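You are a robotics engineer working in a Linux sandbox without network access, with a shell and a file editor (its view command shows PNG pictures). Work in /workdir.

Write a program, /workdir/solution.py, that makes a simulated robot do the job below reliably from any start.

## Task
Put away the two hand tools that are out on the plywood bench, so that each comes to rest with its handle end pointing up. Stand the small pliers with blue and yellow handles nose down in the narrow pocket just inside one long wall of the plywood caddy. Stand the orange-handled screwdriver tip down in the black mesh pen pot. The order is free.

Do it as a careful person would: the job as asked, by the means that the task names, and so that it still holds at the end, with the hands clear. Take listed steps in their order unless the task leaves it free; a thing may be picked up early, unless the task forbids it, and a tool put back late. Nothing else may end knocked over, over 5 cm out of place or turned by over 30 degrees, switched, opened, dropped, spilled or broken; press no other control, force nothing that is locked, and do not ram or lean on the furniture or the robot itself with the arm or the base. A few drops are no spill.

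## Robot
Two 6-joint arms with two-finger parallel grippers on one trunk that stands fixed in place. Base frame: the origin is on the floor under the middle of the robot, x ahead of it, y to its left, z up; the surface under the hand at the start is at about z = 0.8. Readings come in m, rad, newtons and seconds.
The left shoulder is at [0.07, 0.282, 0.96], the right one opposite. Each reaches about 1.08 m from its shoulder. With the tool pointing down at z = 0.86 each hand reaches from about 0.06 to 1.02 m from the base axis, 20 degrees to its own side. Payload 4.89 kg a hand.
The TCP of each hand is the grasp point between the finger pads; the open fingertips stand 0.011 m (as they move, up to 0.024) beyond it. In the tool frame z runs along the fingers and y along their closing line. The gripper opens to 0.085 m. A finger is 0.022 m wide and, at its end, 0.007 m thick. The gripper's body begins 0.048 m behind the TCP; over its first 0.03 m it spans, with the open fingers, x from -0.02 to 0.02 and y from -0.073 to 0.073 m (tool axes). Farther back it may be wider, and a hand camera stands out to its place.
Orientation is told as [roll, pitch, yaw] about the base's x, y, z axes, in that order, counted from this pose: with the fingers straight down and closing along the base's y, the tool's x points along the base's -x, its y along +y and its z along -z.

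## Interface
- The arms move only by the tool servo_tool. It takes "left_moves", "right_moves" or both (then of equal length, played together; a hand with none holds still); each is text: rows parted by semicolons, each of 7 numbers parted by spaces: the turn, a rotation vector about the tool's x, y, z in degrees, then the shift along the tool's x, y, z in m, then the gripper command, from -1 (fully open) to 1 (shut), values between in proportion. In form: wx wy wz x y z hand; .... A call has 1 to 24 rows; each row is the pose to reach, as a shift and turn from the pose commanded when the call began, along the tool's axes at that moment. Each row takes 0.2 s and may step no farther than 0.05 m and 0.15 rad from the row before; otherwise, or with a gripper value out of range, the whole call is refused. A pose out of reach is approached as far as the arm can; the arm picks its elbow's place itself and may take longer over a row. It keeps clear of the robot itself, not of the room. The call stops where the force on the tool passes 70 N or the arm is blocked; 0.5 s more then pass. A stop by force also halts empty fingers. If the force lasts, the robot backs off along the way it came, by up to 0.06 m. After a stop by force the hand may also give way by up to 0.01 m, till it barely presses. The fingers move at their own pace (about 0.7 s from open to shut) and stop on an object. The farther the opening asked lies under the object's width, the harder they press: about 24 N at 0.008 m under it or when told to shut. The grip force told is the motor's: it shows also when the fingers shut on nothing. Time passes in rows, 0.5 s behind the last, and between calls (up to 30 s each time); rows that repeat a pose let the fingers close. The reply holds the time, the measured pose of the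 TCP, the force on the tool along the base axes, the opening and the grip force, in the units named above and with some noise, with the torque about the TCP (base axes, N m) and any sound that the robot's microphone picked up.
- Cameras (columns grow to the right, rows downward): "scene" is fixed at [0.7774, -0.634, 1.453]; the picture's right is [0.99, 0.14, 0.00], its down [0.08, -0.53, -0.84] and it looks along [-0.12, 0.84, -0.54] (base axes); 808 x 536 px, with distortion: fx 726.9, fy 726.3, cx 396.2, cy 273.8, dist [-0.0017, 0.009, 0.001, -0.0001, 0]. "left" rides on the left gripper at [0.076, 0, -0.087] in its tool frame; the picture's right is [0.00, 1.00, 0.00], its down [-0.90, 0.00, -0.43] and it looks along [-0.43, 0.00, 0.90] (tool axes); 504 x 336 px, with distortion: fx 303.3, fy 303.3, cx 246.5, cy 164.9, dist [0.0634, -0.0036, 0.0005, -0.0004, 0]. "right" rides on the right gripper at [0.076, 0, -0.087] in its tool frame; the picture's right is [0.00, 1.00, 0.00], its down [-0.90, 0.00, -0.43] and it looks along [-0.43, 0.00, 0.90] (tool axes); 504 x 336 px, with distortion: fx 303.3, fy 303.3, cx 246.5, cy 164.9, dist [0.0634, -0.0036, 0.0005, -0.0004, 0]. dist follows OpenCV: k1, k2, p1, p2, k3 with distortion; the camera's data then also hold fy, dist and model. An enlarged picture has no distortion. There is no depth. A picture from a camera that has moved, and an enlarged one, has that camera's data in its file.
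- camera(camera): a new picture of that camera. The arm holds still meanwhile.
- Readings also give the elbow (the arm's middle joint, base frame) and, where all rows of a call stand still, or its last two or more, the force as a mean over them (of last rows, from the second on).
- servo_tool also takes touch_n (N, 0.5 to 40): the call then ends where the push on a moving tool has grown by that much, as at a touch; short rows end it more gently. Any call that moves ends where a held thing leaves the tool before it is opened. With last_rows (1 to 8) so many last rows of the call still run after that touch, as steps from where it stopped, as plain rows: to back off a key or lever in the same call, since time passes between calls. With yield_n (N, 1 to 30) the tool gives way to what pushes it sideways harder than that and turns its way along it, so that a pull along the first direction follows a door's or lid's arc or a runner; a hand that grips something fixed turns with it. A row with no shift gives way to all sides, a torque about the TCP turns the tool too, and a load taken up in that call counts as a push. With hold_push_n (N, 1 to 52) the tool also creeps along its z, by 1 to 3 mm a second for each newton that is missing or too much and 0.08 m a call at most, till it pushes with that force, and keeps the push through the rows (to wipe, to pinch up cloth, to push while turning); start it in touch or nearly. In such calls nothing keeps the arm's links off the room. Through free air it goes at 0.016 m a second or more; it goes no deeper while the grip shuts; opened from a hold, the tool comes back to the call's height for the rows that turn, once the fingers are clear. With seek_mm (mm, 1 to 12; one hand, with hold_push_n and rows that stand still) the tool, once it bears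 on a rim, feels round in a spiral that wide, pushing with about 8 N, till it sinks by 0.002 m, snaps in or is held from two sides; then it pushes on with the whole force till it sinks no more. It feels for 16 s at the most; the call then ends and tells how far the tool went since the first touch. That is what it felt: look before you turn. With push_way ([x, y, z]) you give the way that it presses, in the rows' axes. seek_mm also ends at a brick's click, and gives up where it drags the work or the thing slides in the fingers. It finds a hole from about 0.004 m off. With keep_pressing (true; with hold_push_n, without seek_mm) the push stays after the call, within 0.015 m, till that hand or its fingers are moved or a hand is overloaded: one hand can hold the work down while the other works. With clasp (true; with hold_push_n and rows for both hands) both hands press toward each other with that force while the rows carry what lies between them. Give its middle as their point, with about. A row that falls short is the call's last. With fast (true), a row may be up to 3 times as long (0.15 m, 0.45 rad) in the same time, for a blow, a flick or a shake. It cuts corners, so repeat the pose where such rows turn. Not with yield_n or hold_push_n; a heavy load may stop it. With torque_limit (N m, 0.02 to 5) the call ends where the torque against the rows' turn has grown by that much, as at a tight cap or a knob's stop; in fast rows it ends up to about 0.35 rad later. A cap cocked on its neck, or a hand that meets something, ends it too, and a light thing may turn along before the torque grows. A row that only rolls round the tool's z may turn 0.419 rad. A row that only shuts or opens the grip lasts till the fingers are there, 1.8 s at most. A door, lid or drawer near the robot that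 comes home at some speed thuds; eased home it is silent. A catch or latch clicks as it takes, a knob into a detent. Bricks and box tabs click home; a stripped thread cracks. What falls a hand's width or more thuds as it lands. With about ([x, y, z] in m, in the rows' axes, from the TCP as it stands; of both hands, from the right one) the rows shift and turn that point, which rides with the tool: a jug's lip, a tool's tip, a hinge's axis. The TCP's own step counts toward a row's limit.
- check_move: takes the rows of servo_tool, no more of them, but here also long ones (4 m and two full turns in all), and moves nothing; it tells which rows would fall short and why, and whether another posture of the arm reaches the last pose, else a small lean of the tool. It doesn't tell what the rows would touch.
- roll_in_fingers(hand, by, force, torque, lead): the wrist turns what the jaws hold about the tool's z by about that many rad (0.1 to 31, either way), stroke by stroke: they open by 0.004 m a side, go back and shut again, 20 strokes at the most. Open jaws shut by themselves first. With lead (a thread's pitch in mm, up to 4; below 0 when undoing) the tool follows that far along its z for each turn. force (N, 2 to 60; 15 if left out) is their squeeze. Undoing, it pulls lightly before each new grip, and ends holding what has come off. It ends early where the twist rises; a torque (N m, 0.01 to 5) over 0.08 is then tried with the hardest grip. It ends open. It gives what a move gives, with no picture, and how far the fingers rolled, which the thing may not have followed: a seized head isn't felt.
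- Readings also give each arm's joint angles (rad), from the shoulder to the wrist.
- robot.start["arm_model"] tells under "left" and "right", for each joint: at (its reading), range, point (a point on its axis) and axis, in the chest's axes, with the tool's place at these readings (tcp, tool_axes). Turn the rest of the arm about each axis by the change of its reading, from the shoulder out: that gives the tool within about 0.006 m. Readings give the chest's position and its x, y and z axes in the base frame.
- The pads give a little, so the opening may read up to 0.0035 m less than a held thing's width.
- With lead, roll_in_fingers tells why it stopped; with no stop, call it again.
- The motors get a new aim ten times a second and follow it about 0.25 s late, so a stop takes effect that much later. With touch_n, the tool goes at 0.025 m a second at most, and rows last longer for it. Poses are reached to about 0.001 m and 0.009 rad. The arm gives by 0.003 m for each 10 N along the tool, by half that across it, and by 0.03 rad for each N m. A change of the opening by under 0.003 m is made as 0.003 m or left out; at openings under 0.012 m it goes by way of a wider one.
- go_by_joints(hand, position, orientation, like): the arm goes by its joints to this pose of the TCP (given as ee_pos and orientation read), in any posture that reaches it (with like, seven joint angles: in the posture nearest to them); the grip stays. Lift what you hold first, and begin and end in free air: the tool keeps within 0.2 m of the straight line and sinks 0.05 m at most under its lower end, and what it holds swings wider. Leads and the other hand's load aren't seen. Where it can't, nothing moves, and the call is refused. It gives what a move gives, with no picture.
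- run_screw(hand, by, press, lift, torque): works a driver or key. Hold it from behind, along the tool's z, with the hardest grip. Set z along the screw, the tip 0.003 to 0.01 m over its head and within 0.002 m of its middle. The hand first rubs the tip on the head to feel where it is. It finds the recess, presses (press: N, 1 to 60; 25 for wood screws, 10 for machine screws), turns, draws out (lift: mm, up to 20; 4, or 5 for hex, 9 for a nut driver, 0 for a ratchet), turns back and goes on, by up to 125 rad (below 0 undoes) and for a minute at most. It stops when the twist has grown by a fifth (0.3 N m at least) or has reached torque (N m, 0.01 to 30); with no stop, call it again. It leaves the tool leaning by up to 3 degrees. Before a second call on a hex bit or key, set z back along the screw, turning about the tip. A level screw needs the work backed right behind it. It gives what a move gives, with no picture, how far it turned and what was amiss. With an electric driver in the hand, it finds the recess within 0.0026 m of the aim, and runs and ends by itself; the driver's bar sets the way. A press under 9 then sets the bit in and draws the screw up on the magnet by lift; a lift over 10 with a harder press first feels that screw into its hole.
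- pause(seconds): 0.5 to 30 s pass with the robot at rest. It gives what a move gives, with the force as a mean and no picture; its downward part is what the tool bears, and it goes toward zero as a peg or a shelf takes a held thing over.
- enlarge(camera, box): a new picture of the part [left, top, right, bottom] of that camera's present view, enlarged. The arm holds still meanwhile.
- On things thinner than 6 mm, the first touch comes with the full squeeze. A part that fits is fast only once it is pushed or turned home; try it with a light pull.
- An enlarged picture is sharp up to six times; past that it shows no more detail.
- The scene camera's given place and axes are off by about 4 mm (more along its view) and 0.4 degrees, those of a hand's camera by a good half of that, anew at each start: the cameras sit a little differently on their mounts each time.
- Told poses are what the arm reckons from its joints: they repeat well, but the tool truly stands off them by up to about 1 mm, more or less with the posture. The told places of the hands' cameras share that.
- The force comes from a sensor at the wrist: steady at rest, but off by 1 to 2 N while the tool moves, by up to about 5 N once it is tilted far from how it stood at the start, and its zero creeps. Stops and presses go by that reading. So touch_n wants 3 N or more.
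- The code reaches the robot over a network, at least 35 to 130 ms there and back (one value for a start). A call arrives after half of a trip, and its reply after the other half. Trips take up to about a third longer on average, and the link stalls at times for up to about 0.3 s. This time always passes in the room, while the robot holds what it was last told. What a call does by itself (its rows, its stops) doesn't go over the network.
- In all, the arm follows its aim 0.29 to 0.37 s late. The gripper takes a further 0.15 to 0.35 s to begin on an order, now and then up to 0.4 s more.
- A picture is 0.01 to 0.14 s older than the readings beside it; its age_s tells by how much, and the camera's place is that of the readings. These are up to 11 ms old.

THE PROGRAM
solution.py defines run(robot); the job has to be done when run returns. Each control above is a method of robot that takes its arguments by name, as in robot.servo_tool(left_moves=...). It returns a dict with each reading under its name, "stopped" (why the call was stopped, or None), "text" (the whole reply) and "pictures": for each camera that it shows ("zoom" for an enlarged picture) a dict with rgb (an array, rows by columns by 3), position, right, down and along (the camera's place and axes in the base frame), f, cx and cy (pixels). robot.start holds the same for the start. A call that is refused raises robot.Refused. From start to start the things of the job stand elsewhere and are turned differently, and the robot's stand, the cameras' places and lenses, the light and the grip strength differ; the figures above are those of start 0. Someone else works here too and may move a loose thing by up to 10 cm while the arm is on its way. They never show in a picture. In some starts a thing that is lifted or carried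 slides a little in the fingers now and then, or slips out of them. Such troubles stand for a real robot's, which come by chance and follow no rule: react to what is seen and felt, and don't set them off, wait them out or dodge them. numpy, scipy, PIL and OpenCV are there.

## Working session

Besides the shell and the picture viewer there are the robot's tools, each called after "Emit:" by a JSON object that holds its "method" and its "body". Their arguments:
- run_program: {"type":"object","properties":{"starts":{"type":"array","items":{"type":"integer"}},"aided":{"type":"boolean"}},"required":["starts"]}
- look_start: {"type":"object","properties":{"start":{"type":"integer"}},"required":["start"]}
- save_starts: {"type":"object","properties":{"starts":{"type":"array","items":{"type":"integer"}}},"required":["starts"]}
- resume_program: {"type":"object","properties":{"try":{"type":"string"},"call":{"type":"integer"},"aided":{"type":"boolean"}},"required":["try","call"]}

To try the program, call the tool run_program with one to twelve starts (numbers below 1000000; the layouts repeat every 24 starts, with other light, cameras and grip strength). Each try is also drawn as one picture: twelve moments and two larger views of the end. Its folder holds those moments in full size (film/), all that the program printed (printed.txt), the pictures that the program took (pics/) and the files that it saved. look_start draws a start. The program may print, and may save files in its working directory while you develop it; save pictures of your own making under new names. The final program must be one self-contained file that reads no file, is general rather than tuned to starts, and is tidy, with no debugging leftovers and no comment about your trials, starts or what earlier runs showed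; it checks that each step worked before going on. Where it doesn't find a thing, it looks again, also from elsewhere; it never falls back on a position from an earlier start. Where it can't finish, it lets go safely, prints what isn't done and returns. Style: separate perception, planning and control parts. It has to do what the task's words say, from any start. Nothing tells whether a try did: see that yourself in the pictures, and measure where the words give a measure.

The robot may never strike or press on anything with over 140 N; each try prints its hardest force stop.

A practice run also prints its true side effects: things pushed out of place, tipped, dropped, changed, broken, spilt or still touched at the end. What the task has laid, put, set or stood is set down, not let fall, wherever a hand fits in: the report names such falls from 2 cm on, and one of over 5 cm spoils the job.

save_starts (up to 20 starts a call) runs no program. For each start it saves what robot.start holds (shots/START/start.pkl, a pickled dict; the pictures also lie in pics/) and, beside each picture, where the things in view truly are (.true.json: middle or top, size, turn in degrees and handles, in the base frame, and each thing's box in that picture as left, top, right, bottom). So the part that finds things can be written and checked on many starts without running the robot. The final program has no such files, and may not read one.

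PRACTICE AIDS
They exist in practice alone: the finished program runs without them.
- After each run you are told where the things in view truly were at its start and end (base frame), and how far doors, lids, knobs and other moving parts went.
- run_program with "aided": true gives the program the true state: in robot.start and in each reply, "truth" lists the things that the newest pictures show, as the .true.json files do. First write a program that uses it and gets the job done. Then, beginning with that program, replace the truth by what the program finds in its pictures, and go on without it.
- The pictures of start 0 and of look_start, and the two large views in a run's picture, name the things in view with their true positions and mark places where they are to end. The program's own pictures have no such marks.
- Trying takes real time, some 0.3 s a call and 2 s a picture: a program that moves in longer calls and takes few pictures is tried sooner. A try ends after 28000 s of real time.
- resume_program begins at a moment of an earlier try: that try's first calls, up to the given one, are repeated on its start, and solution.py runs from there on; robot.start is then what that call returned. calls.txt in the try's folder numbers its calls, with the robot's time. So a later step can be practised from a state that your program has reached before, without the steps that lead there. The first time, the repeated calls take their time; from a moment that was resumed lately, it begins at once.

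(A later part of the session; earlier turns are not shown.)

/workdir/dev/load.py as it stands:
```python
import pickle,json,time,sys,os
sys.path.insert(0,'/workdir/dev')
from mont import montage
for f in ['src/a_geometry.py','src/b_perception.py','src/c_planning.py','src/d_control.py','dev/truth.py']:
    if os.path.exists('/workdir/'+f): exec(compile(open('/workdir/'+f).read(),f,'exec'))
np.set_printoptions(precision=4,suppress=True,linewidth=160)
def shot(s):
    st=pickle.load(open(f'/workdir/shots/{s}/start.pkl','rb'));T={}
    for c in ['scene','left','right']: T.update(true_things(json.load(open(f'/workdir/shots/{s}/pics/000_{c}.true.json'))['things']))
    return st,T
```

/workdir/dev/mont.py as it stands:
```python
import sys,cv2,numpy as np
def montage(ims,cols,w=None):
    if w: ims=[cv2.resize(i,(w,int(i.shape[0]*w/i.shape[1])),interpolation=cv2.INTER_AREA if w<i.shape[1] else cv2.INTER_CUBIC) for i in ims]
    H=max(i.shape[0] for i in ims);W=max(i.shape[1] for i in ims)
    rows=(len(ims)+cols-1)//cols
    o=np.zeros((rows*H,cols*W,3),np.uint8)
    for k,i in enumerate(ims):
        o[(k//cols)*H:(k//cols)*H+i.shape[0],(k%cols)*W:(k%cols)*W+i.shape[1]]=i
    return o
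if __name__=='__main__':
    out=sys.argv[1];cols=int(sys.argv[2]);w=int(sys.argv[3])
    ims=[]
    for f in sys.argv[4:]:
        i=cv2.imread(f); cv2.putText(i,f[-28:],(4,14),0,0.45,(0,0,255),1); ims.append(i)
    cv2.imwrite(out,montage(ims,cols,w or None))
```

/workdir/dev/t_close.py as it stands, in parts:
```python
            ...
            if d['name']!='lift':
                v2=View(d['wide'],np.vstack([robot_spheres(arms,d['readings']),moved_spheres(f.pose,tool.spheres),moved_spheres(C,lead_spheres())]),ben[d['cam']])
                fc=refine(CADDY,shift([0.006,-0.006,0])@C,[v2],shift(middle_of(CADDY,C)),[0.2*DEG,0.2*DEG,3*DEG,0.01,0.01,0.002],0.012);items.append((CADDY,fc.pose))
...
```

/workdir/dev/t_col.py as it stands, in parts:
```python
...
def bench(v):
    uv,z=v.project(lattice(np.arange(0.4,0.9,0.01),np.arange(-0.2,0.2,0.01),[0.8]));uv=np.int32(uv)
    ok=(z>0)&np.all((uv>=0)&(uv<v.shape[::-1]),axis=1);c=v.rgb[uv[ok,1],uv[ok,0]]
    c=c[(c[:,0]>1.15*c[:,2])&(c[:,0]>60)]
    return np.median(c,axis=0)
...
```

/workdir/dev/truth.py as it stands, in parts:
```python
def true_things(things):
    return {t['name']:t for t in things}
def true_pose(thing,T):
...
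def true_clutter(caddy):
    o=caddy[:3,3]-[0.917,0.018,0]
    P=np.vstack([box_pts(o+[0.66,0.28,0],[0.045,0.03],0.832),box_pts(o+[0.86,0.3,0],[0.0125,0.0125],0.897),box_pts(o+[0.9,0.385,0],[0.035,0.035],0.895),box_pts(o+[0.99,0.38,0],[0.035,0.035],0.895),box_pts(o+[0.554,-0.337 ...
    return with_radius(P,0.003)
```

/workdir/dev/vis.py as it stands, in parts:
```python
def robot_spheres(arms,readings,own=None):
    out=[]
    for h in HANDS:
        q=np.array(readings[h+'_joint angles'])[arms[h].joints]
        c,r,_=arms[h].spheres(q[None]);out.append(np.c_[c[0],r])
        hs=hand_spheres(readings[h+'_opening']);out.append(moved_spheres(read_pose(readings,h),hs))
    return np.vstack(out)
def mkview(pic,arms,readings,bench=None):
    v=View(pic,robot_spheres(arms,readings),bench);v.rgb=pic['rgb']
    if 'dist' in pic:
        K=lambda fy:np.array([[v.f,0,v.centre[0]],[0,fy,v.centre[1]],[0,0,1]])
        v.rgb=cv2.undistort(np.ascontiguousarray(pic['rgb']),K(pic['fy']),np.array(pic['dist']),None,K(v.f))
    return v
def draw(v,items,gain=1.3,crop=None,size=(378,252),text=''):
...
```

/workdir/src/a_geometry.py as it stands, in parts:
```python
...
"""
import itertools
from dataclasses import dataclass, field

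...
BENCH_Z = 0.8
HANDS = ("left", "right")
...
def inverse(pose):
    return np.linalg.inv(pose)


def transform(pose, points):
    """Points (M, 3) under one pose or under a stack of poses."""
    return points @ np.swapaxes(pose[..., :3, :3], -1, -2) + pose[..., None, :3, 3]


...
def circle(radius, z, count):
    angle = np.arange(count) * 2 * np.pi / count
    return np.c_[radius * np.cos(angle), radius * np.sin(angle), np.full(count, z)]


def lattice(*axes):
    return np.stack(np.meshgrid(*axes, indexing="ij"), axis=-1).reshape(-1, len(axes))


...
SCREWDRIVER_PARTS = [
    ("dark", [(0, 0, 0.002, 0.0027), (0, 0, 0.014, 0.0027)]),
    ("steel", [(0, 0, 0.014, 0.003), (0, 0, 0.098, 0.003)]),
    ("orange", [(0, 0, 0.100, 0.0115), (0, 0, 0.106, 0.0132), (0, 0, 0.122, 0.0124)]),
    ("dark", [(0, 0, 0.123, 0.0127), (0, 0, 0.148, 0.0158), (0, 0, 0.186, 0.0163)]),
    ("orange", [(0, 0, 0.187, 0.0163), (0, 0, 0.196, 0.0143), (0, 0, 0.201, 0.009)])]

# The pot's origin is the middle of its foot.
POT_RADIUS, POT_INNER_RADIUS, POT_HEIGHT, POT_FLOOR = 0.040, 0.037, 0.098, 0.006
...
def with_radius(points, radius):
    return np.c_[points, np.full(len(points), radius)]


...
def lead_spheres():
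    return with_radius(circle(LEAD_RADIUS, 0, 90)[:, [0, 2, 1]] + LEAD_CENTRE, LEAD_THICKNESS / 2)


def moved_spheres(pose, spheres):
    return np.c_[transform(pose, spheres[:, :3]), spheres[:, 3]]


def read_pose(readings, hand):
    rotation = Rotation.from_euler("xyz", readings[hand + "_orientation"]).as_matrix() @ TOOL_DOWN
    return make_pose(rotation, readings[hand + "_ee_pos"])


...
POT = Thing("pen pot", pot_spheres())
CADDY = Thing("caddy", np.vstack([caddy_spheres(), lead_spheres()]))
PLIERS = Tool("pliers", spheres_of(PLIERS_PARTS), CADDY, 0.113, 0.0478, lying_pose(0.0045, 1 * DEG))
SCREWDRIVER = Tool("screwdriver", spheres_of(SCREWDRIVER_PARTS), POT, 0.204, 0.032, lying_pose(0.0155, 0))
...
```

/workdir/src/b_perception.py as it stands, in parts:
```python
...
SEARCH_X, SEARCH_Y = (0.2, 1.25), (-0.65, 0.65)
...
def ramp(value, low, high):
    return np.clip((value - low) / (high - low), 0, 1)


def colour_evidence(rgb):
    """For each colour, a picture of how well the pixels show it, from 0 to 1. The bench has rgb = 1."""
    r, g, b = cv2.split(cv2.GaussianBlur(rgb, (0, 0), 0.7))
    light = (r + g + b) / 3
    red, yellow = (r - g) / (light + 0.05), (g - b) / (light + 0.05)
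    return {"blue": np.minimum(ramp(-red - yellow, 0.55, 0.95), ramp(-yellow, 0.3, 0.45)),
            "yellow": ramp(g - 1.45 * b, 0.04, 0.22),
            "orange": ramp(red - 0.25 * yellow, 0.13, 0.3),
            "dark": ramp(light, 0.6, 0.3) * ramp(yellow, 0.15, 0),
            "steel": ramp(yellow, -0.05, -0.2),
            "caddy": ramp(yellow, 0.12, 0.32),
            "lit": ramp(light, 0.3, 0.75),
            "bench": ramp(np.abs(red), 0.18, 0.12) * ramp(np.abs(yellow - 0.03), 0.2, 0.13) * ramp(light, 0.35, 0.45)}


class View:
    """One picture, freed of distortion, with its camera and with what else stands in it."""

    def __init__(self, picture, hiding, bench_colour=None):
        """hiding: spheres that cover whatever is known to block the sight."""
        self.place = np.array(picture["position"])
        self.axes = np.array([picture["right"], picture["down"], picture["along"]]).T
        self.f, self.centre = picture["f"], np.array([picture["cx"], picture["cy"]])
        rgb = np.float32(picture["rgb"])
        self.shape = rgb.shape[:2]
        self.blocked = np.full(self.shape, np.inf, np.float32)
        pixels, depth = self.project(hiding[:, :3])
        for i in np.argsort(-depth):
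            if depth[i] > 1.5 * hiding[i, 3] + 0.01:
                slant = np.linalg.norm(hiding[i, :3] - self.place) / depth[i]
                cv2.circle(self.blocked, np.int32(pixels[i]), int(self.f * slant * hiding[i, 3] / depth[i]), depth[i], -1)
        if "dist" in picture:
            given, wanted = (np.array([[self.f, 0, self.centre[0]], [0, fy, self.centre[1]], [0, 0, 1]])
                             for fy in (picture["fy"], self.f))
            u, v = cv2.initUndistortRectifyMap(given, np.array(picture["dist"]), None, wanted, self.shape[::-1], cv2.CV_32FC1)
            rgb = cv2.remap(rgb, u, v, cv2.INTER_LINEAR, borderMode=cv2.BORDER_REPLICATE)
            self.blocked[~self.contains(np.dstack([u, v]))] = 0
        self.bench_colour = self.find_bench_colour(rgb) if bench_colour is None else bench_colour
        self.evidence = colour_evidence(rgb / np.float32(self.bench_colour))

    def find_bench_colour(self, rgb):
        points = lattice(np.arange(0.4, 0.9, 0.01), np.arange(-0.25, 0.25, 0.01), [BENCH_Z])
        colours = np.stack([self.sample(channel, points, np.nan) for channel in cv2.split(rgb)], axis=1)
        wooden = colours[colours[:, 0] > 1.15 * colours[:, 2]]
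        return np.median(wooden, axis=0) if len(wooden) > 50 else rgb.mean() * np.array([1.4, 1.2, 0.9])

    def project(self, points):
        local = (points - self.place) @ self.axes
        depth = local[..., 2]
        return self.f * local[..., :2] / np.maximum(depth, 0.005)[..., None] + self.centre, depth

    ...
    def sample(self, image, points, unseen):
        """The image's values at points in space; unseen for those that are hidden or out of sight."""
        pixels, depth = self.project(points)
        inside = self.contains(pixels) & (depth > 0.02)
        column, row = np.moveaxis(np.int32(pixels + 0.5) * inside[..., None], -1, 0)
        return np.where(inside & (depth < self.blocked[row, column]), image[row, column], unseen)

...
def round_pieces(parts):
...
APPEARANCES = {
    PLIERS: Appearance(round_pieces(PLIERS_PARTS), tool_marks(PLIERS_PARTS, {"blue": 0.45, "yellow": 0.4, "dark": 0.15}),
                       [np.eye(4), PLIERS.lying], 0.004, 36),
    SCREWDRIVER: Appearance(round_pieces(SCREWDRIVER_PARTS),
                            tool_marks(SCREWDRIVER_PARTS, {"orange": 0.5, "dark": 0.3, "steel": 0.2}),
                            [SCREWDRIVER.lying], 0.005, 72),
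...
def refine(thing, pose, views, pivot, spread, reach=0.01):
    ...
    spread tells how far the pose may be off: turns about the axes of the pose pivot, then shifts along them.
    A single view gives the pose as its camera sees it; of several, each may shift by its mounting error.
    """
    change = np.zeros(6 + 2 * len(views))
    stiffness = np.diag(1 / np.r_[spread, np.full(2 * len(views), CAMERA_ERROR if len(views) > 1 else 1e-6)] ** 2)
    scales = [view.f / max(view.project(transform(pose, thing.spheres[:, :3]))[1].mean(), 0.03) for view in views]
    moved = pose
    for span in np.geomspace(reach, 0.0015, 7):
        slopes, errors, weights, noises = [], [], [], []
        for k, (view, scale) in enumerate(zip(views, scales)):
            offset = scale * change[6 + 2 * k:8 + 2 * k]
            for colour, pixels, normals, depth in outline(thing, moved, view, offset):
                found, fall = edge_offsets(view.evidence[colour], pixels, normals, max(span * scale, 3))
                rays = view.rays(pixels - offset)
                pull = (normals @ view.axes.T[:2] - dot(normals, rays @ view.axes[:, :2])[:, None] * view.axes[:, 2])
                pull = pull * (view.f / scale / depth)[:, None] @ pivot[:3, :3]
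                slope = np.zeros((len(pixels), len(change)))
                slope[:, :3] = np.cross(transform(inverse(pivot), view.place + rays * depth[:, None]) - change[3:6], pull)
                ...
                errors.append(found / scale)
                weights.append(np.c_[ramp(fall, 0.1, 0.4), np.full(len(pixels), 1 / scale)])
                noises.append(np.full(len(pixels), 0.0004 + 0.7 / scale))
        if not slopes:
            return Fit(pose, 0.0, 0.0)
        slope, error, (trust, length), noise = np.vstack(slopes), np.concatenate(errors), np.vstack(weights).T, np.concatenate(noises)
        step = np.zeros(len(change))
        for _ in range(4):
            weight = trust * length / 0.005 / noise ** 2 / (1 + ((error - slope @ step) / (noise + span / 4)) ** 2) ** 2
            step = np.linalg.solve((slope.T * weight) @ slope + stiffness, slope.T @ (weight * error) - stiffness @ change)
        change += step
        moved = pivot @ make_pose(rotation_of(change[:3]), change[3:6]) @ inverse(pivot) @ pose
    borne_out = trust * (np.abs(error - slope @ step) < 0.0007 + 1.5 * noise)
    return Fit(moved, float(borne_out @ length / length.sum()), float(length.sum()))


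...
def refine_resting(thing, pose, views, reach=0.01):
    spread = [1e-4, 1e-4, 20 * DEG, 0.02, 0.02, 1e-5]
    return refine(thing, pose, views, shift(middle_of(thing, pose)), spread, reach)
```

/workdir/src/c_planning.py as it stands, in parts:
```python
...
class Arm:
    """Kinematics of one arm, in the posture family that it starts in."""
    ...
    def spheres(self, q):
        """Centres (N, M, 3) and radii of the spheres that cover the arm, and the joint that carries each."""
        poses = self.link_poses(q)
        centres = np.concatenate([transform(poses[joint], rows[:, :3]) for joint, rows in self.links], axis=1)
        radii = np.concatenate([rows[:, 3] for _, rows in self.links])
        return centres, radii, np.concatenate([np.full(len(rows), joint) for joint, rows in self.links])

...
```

View /workdir/dev/m1.png

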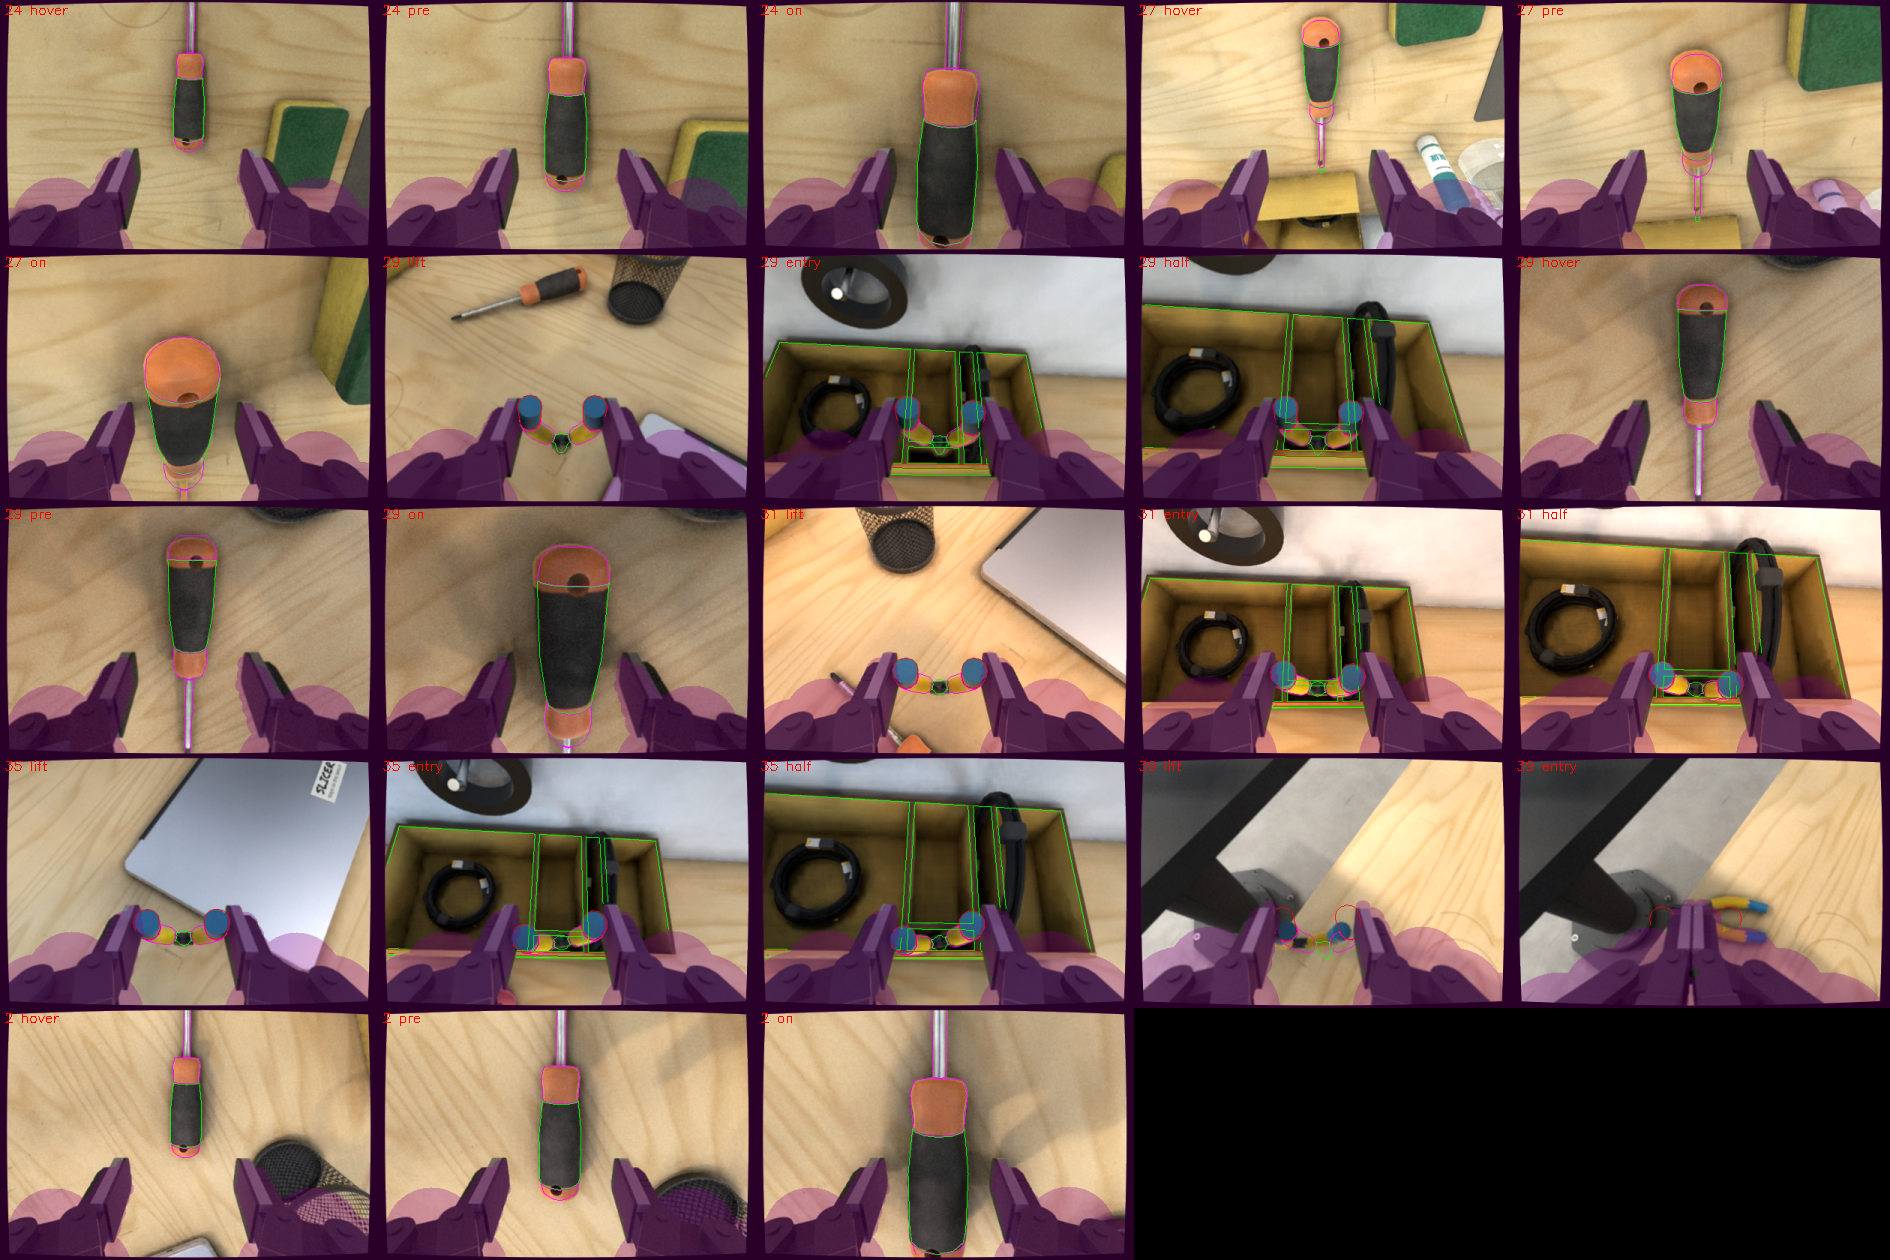

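```bash
cd /workdir && cat > dev/t_ev.py <<'E'
exec(open('/workdir/dev/load.py').read());exec(open('/workdir/dev/vis.py').read())
import glob
ims=[]
for s,name in [(27,'pre'),(45,'pre'),(29,'on'),(33,'hover')]:
    run=f'runs/007_start{s}';st,T=shot(s%24);arms={h:Arm(st,h) for h in HANDS}
    ds=[pickle.load(open(f,'rb')) for f in sorted(glob.glob(run+'/*.pkl'))]
    ben={d['cam']:mkview(d['wide'],arms,d['readings']).bench_colour for d in ds[:2]}
    d=[d for d in ds if d['name']==name][-1];v=mkview(d['wide'],arms,d['readings'],ben[d['cam']])
    tp=true_pose(SCREWDRIVER,true_things(d['truth']));f=refine_resting(SCREWDRIVER,tp,[v]);print(f.support)
    ims.append(draw(v,[(SCREWDRIVER,f.pose)],gain=1,size=(504,336)))
    E=v.evidence;ims.append(np.uint8(255*np.dstack([E['steel'],E['dark'],E['orange']])));ims.append(np.uint8(255*np.dstack([E['bench'],E['caddy'],E['yellow']])))
cv2.imwrite('dev/m1.png',montage(ims,3))
E
python dev/t_ev.py
```

```text
0.5437026397565786
0.5031047823510583
0.5195573779411815
0.6673322183561923
```

View /workdir/dev/m1.png

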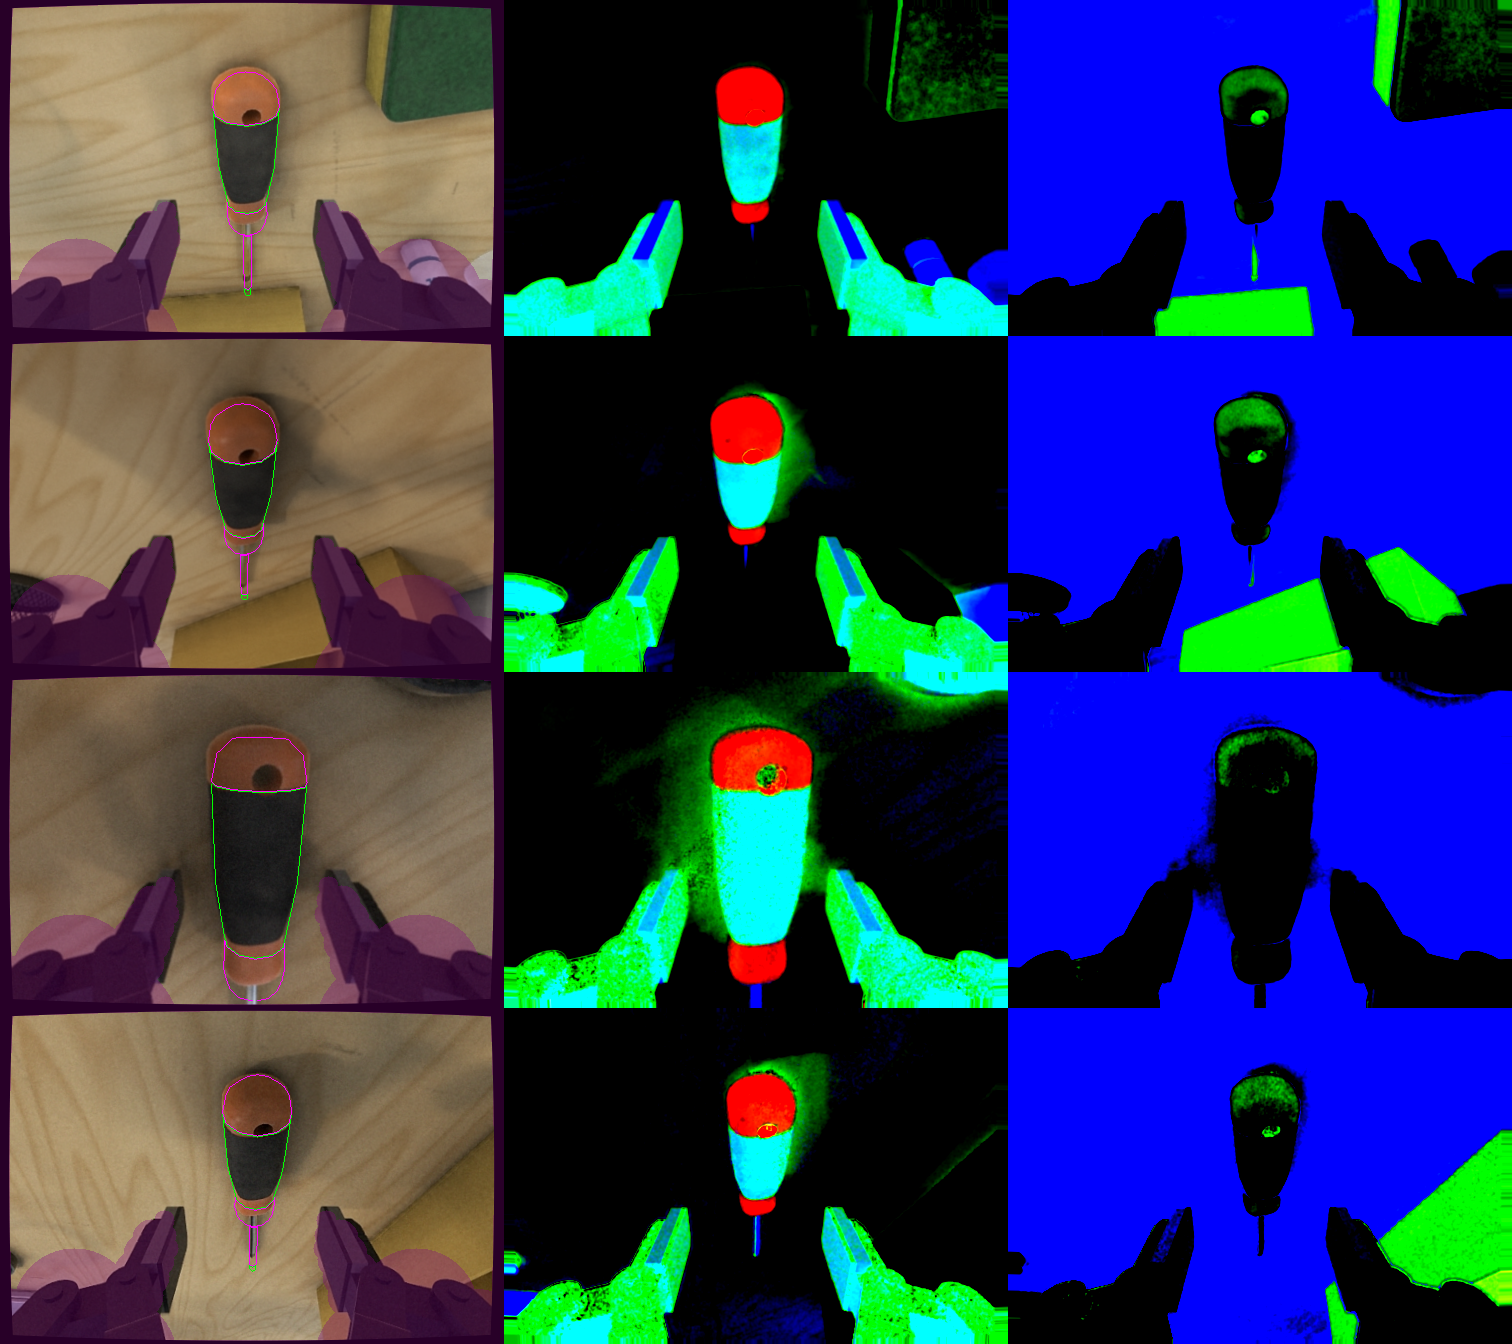

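```bash
cd /workdir && python - <<'E'
p='src/b_perception.py';s=open(p).read()
s=s.replace('''            "dark": ramp(light, 0.6, 0.3) * ramp(yellow, 0.15, 0),
            "steel": ramp(yellow, -0.05, -0.2),
''','''            "dark": ramp(light, 0.75, 0.35) * ramp(yellow, 0.03, -0.1),
''').replace('''            "bench": ramp(np.abs(red), 0.18, 0.12) * ramp(np.abs(yellow - 0.03), 0.2, 0.13) * ramp(light, 0.35, 0.45)}''',
'''            "other": 1 - ramp(np.abs(red), 0.18, 0.1) * ramp(np.abs(yellow - 0.02), 0.2, 0.1) * ramp(light, 0.25, 0.4)}''')
s=s.replace('"steel": 0.2','"other": 0.2')
s=s.replace('''        slopes, errors, weights, noises = [], [], [], []
''','''        slopes, errors, weights, noises = [], [], [], []
''')
s=s.replace("weight = trust * length / 0.005 / noise ** 2","weight = trust * length * (15 * len(views) / length.sum()) / noise ** 2")
open(p,'w').write(s)
p='src/a_geometry.py';s=open(p).read()
s=s.replace('("steel", [','("other", [')
open(p,'w').write(s)
E
cat > dev/t_fitmodel.py <<'E'
exec(open('/workdir/dev/load.py').read());exec(open('/workdir/dev/vis.py').read())
import glob
data=[]
for s in (24,27,29,33,43,45,46):
    run=f'runs/007_start{s}';st,T=shot(s%24);arms={h:Arm(st,h) for h in HANDS}
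    ds=[pickle.load(open(f,'rb')) for f in sorted(glob.glob(run+'/*.pkl'))]
    ben={d['cam']:mkview(d['wide'],arms,d['readings']).bench_colour for d in ds[:2]}
    for name in ('hover','on'):
        d=[d for d in ds if d['name']==name][-1];v=mkview(d['wide'],arms,d['readings'],ben[d['cam']])
        data.append([v,true_pose(SCREWDRIVER,true_things(d['truth']))])
P=dict(z0=0.100,r0=0.0115,z1=0.106,r1=0.0132,z2=0.1225,r2=0.0124,r3=0.0158,z4=0.184,r4=0.0163,r5=0.0155,r6=0.011,z6=0.203)
def parts(P): return SCREWDRIVER_PARTS[:2]+[("orange",[(0,0,P['z0'],P['r0']),(0,0,P['z1'],P['r1']),(0,0,P['z2']-0.0005,P['r2'])]),("dark",[(0,0,P['z2']+0.0005,P['r2']),(0,0,0.148,P['r3']),(0,0,P['z4'],P['r4'])]),("orange",[(0,0,P['z4']+0.001,P['r4']),(0,0,0.197,P['r5']),(0,0,P['z6'],P['r6'])])]
def score(P,pr=False):
    APPEARANCES[SCREWDRIVER].pieces=round_pieces(parts(P));F=[refine_resting(SCREWDRIVER,p,[v],0.005) for v,p in data]
    if pr: print(np.round([f.support for f in F],2),np.round([(inverse(p)@f.pose)[2,3]*1000 for f,(v,p) in zip(F,data)],1))
    return np.mean([f.support for f in F])
best=score(P,True);print(best)
for st in (0.002,0.001,0.0005):
    for k in P:
        for sg in (1,-1):
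            Q=dict(P);Q[k]+=sg*st*(1 if k[0]=='z' else 0.5);q=score(Q)
            if q>best: best,P=q,Q;break
    print(best,{k:round(v,4) for k,v in P.items()})
score(P,True)
E
python dev/t_fitmodel.py
```

```text
[0.95 0.94 0.73 0.71 0.88 0.76 0.64 0.48 0.93 0.88 0.72 0.66 0.93 0.82] [2.3 2.8 1.9 1.5 6.2 5.2 2.1 0.9 4.2 3.8 1.9 0.4 3.6 4.5]
0.7866376307938002
0.8749089408997959 {'z0': 0.102, 'r0': 0.0105, 'z1': 0.108, 'r1': 0.0122, 'z2': 0.1245, 'r2': 0.0114, 'r3': 0.0168, 'z4': 0.184, 'r4': 0.0163, 'r5': 0.0155, 'r6': 0.01, 'z6': 0.201}
0.8953286642004435 {'z0': 0.103, 'r0': 0.01, 'z1': 0.109, 'r1': 0.0117, 'z2': 0.1255, 'r2': 0.0109, 'r3': 0.0168, 'z4': 0.184, 'r4': 0.0168, 'r5': 0.015, 'r6': 0.01, 'z6': 0.201}
0.8995473692226554 {'z0': 0.1035, 'r0': 0.0097, 'z1': 0.109, 'r1': 0.0117, 'z2': 0.1255, 'r2': 0.0109, 'r3': 0.0168, 'z4': 0.184, 'r4': 0.0168, 'r5': 0.015, 'r6': 0.0097, 'z6': 0.201}
[0.99 0.94 0.9  0.89 0.99 0.92 0.87 0.54 0.97 0.94 0.87 0.87 0.98 0.94] [0.8 0.2 2.4 3.6 6.1 5.6 2.4 2.6 2.3 1.5 2.2 2.1 1.6 1.5]
```

```bash
cd /workdir && python - <<'E'
p='src/a_geometry.py';s=open(p).read()
a=s.index('    ("other", [(0, 0, 0.014');b=s.index('# The pot\'s origin')
s=s[:a]+'''    ("other", [(0, 0, 0.014, 0.003), (0, 0, 0.104, 0.003)]),
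    ("orange", [(0, 0, 0.105, 0.0098), (0, 0, 0.111, 0.0118), (0, 0, 0.127, 0.011)]),
    ("dark", [(0, 0, 0.128, 0.011), (0, 0, 0.15, 0.0165), (0, 0, 0.186, 0.0165)]),
    ("orange", [(0, 0, 0.187, 0.0165), (0, 0, 0.199, 0.015), (0, 0, 0.203, 0.0097)])]

'''+s[b:]
s=s.replace("import itertools\n","import copy\nimport itertools\n")
s=s.replace('''def read_pose(''','''def swollen(spheres, margin):
    return spheres + [0, 0, 0, margin]


def read_pose(''')
open(p,'w').write(s)
p='src/b_perception.py';s=open(p).read()
a=s.index('        pixels, depth = self.project(hiding');b=s.index('        if "dist" in picture')
s=s[:a]+s[b:]
s=s.replace('''    def __init__(self, picture, hiding, bench_colour=None):
        """hiding: spheres that cover whatever is known to block the sight."""
''','''    def __init__(self, picture, bench_colour=None):
''')
s=s.replace('''    def find_bench_colour(''','''    def behind(self, spheres):
        """The same view, knowing that these spheres block the sight."""
        view, nearest = copy.copy(self), np.full(self.shape, np.inf, np.float32)
        pixels, depth = self.project(spheres[:, :3])
        radii = self.f * spheres[:, 3] * np.linalg.norm(spheres[:, :3] - self.place, axis=1) / np.maximum(depth, 0.01) ** 2
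        for i in np.argsort(-depth):
            if depth[i] > 1.5 * spheres[i, 3] + 0.01:
                cv2.circle(nearest, np.int32(pixels[i] + 0.5), int(radii[i] + 0.5), depth[i], -1)
        view.blocked = np.minimum(self.blocked, nearest)
        return view

    def find_bench_colour(''')
s+='''

def find_clutter(views):
    """Spheres that cover whatever else stands on the bench.

    A pixel that does not show bench shows something; it is put at the lowest place on its ray
    where no other view sees bare bench.
    """
    heights = np.arange(0, 0.15, 0.005)
    shown = [cv2.morphologyEx(np.uint8(view.evidence["other"] > 0.5), cv2.MORPH_OPEN, np.ones((3, 3))) for view in views]
    generous = [cv2.dilate(mask, np.ones((5, 5))) for mask in shown]
    tops = []
    for view, mask in zip(views, shown):
        rays = view.rays(2.0 * np.argwhere((mask & np.isinf(view.blocked))[::2, ::2])[:, ::-1])
        rays = rays[rays[:, 2] < -0.2]
        points = view.place + rays * ((BENCH_Z + heights[:, None] - view.place[2]) / rays[:, 2])[..., None]
        possible = np.all([other.sample(seen, points, 1) for other, seen in zip(views, generous)], axis=0)
        lowest = points[possible.argmax(axis=0), np.arange(len(rays))]
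        tops.append(lowest[lowest[:, 2] > BENCH_Z + 0.002])
    cells, count = np.unique(np.round(np.vstack(tops) / 0.01), axis=0, return_counts=True)
    columns = [lattice([x], [y], np.arange(z, BENCH_Z, -0.01)) for x, y, z in 0.01 * cells[count > 1]]
    return with_radius(np.unique(np.vstack(columns + [np.zeros((0, 3))]).round(3), axis=0), 0.008)
'''
open(p,'w').write(s)
p='dev/vis.py';s=open(p).read()
s=s.replace("v=View(pic,robot_spheres(arms,readings),bench);","v=View(pic,bench).behind(robot_spheres(arms,readings));")
open(p,'w').write(s)
p='dev/t_close.py';s=open(p).read()
s=s.replace("v2=View(d['wide'],np.vstack([robot_spheres(arms,d['readings']),moved_spheres(f.pose,tool.spheres),moved_spheres(C,lead_spheres())]),ben[d['cam']])","v2=v.behind(np.vstack([moved_spheres(f.pose,tool.spheres),moved_spheres(C,lead_spheres())]))")
open(p,'w').write(s)
E
cat > dev/t_clutter.py <<'E'
exec(open('/workdir/dev/load.py').read());exec(open('/workdir/dev/vis.py').read())
import glob
ims=[]
def topmap(cl,C,P):
    im=np.zeros((330,390,3),np.uint8)+30
    px=lambda p:(int((0.65-p[1])*300),int((1.25-p[0])*300))
    for p in cl[np.argsort(cl[:,2])]:
        c=cv2.applyColorMap(np.uint8([[np.clip((p[2]-0.8)/0.12,0,1)*255]]),cv2.COLORMAP_JET)[0,0];u=px(p);cv2.rectangle(im,(u[0]-1,u[1]-1),(u[0]+1,u[1]+1),c.tolist(),-1)
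    tc=true_clutter(C)
    m=np.zeros(im.shape[:2],np.uint8)
    for p in tc: cv2.circle(m,px(p),1,255,-1)
    for t,pose in P.items():
        for p in transform(pose,t.spheres[::5,:3]): cv2.circle(m,px(p),1,255,-1)
    cv2.drawContours(im,cv2.findContours(m,cv2.RETR_EXTERNAL,cv2.CHAIN_APPROX_NONE)[0],-1,(255,255,255),1)
    return im
if __name__=='__main__':
  for run in sorted(glob.glob('runs/007_*')):
    s=int(run.split('start')[1]);st,T=shot(s%24);arms={h:Arm(st,h) for h in HANDS}
    ds=[pickle.load(open(f,'rb')) for f in sorted(glob.glob(run+'/*park.pkl'))]
    views=[mkview(d['wide'],arms,d['readings']) for d in ds]
    views+=[mkview(st['pictures'][h],arms,st,v.bench_colour) for h,v in zip(HANDS,views)]
    P={t:true_pose(t,T) for t in (CADDY,POT,PLIERS,SCREWDRIVER)}
    known=np.vstack([swollen(moved_spheres(p,t.spheres),0.012) for t,p in P.items()])
    t0=time.time();cl=find_clutter([v.behind(known) for v in views]);print(s,len(cl),time.time()-t0)
    ims.append(topmap(cl,P[CADDY],P))
  cv2.imwrite('dev/m1.png',montage(ims,4))
E
python dev/t_clutter.py
```

```text
24 397 0.5098345279693604
25 1936 0.5346603393554688
27 538 0.4522433280944824
28 733 0.4956493377685547
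29 242 0.5283265113830566
31 209 0.4465484619140625
33 447 0.44687485694885254
35 365 0.4421985149383545
39 503 0.4932260513305664
43 332 0.49788498878479004
45 209 0.4745814800262451
46 273 0.4195384979248047
```

View /workdir/dev/m1.png

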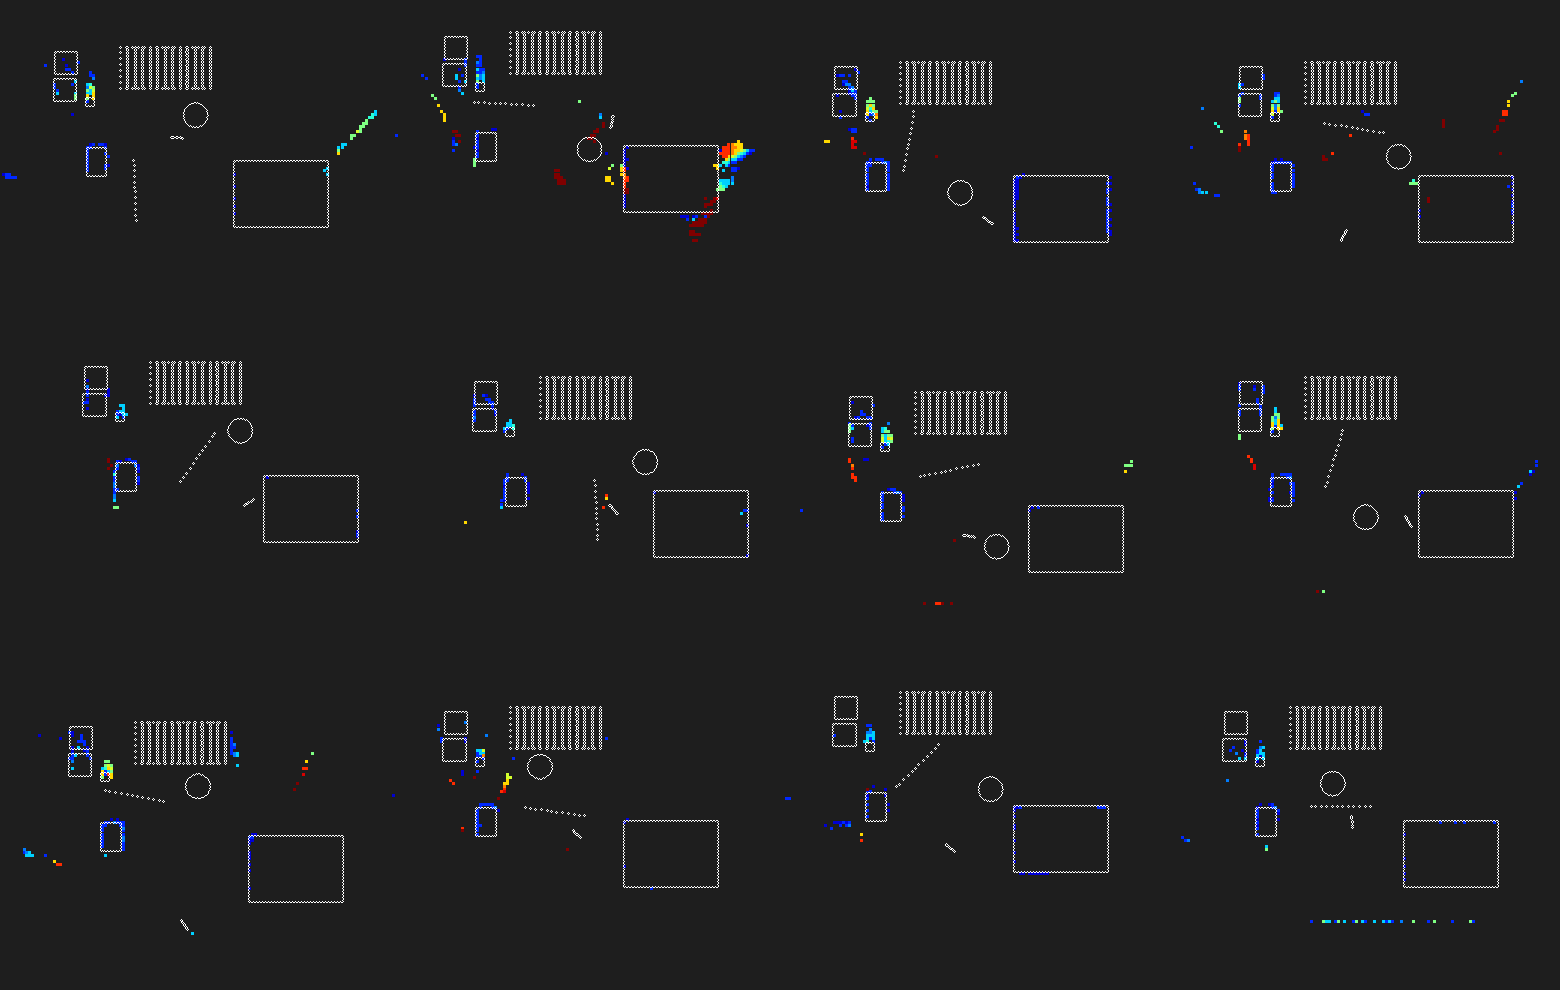

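```bash
cd /workdir && python - <<'E'
p='src/b_perception.py';s=open(p).read()
a=s.index('def find_clutter')
s=s[:a]+'''def find_clutter(views):
    """Spheres that cover whatever else may stand on the bench: the columns behind which no view sees bare bench."""
    xs, ys, zs = np.arange(*SEARCH_X, 0.008), np.arange(*SEARCH_Y, 0.008), BENCH_Z + np.arange(0.003, 0.1, 0.01)
    points = lattice(xs, ys, zs).reshape(len(xs), len(ys), len(zs), 3)
    shown = np.array([view.sample(cv2.dilate(cv2.medianBlur(view.evidence["other"], 3), np.ones((3, 3))), points, np.nan)
                      for view in views])
    solid = np.cumprod(~np.any(shown < 0.3, axis=0), axis=-1, dtype=bool)
    bench = np.zeros(solid.shape[:2], np.uint8)
    bare = np.argwhere(ndimage.binary_opening(~solid[..., 0], iterations=3))
    if len(bare):
        cv2.fillConvexPoly(bench, cv2.convexHull(np.int32(bare[:, ::-1])), 1)
    standing = solid[..., 0] & np.any(shown[..., 0] > 0.5, axis=0) & ndimage.binary_erosion(bench, iterations=3)
    solid &= ndimage.binary_opening(standing, np.ones((2, 2)))[..., None]
    return with_radius(points[solid & ~ndimage.binary_erosion(solid)], 0.005)
'''
open(p,'w').write(s)
E
python dev/t_clutter.py
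```

```text
24 6021 0.21616768836975098
25 6238 0.1700294017791748
27 5751 0.15068364143371582
28 6196 0.17785954475402832
29 7729 0.1764523983001709
31 7206 0.162583589553833
33 6069 0.13199973106384277
35 6197 0.15902233123779297
39 6003 0.19789600372314453
43 6414 0.16292428970336914
45 6174 0.15901565551757812
46 6076 0.1885814666748047
```

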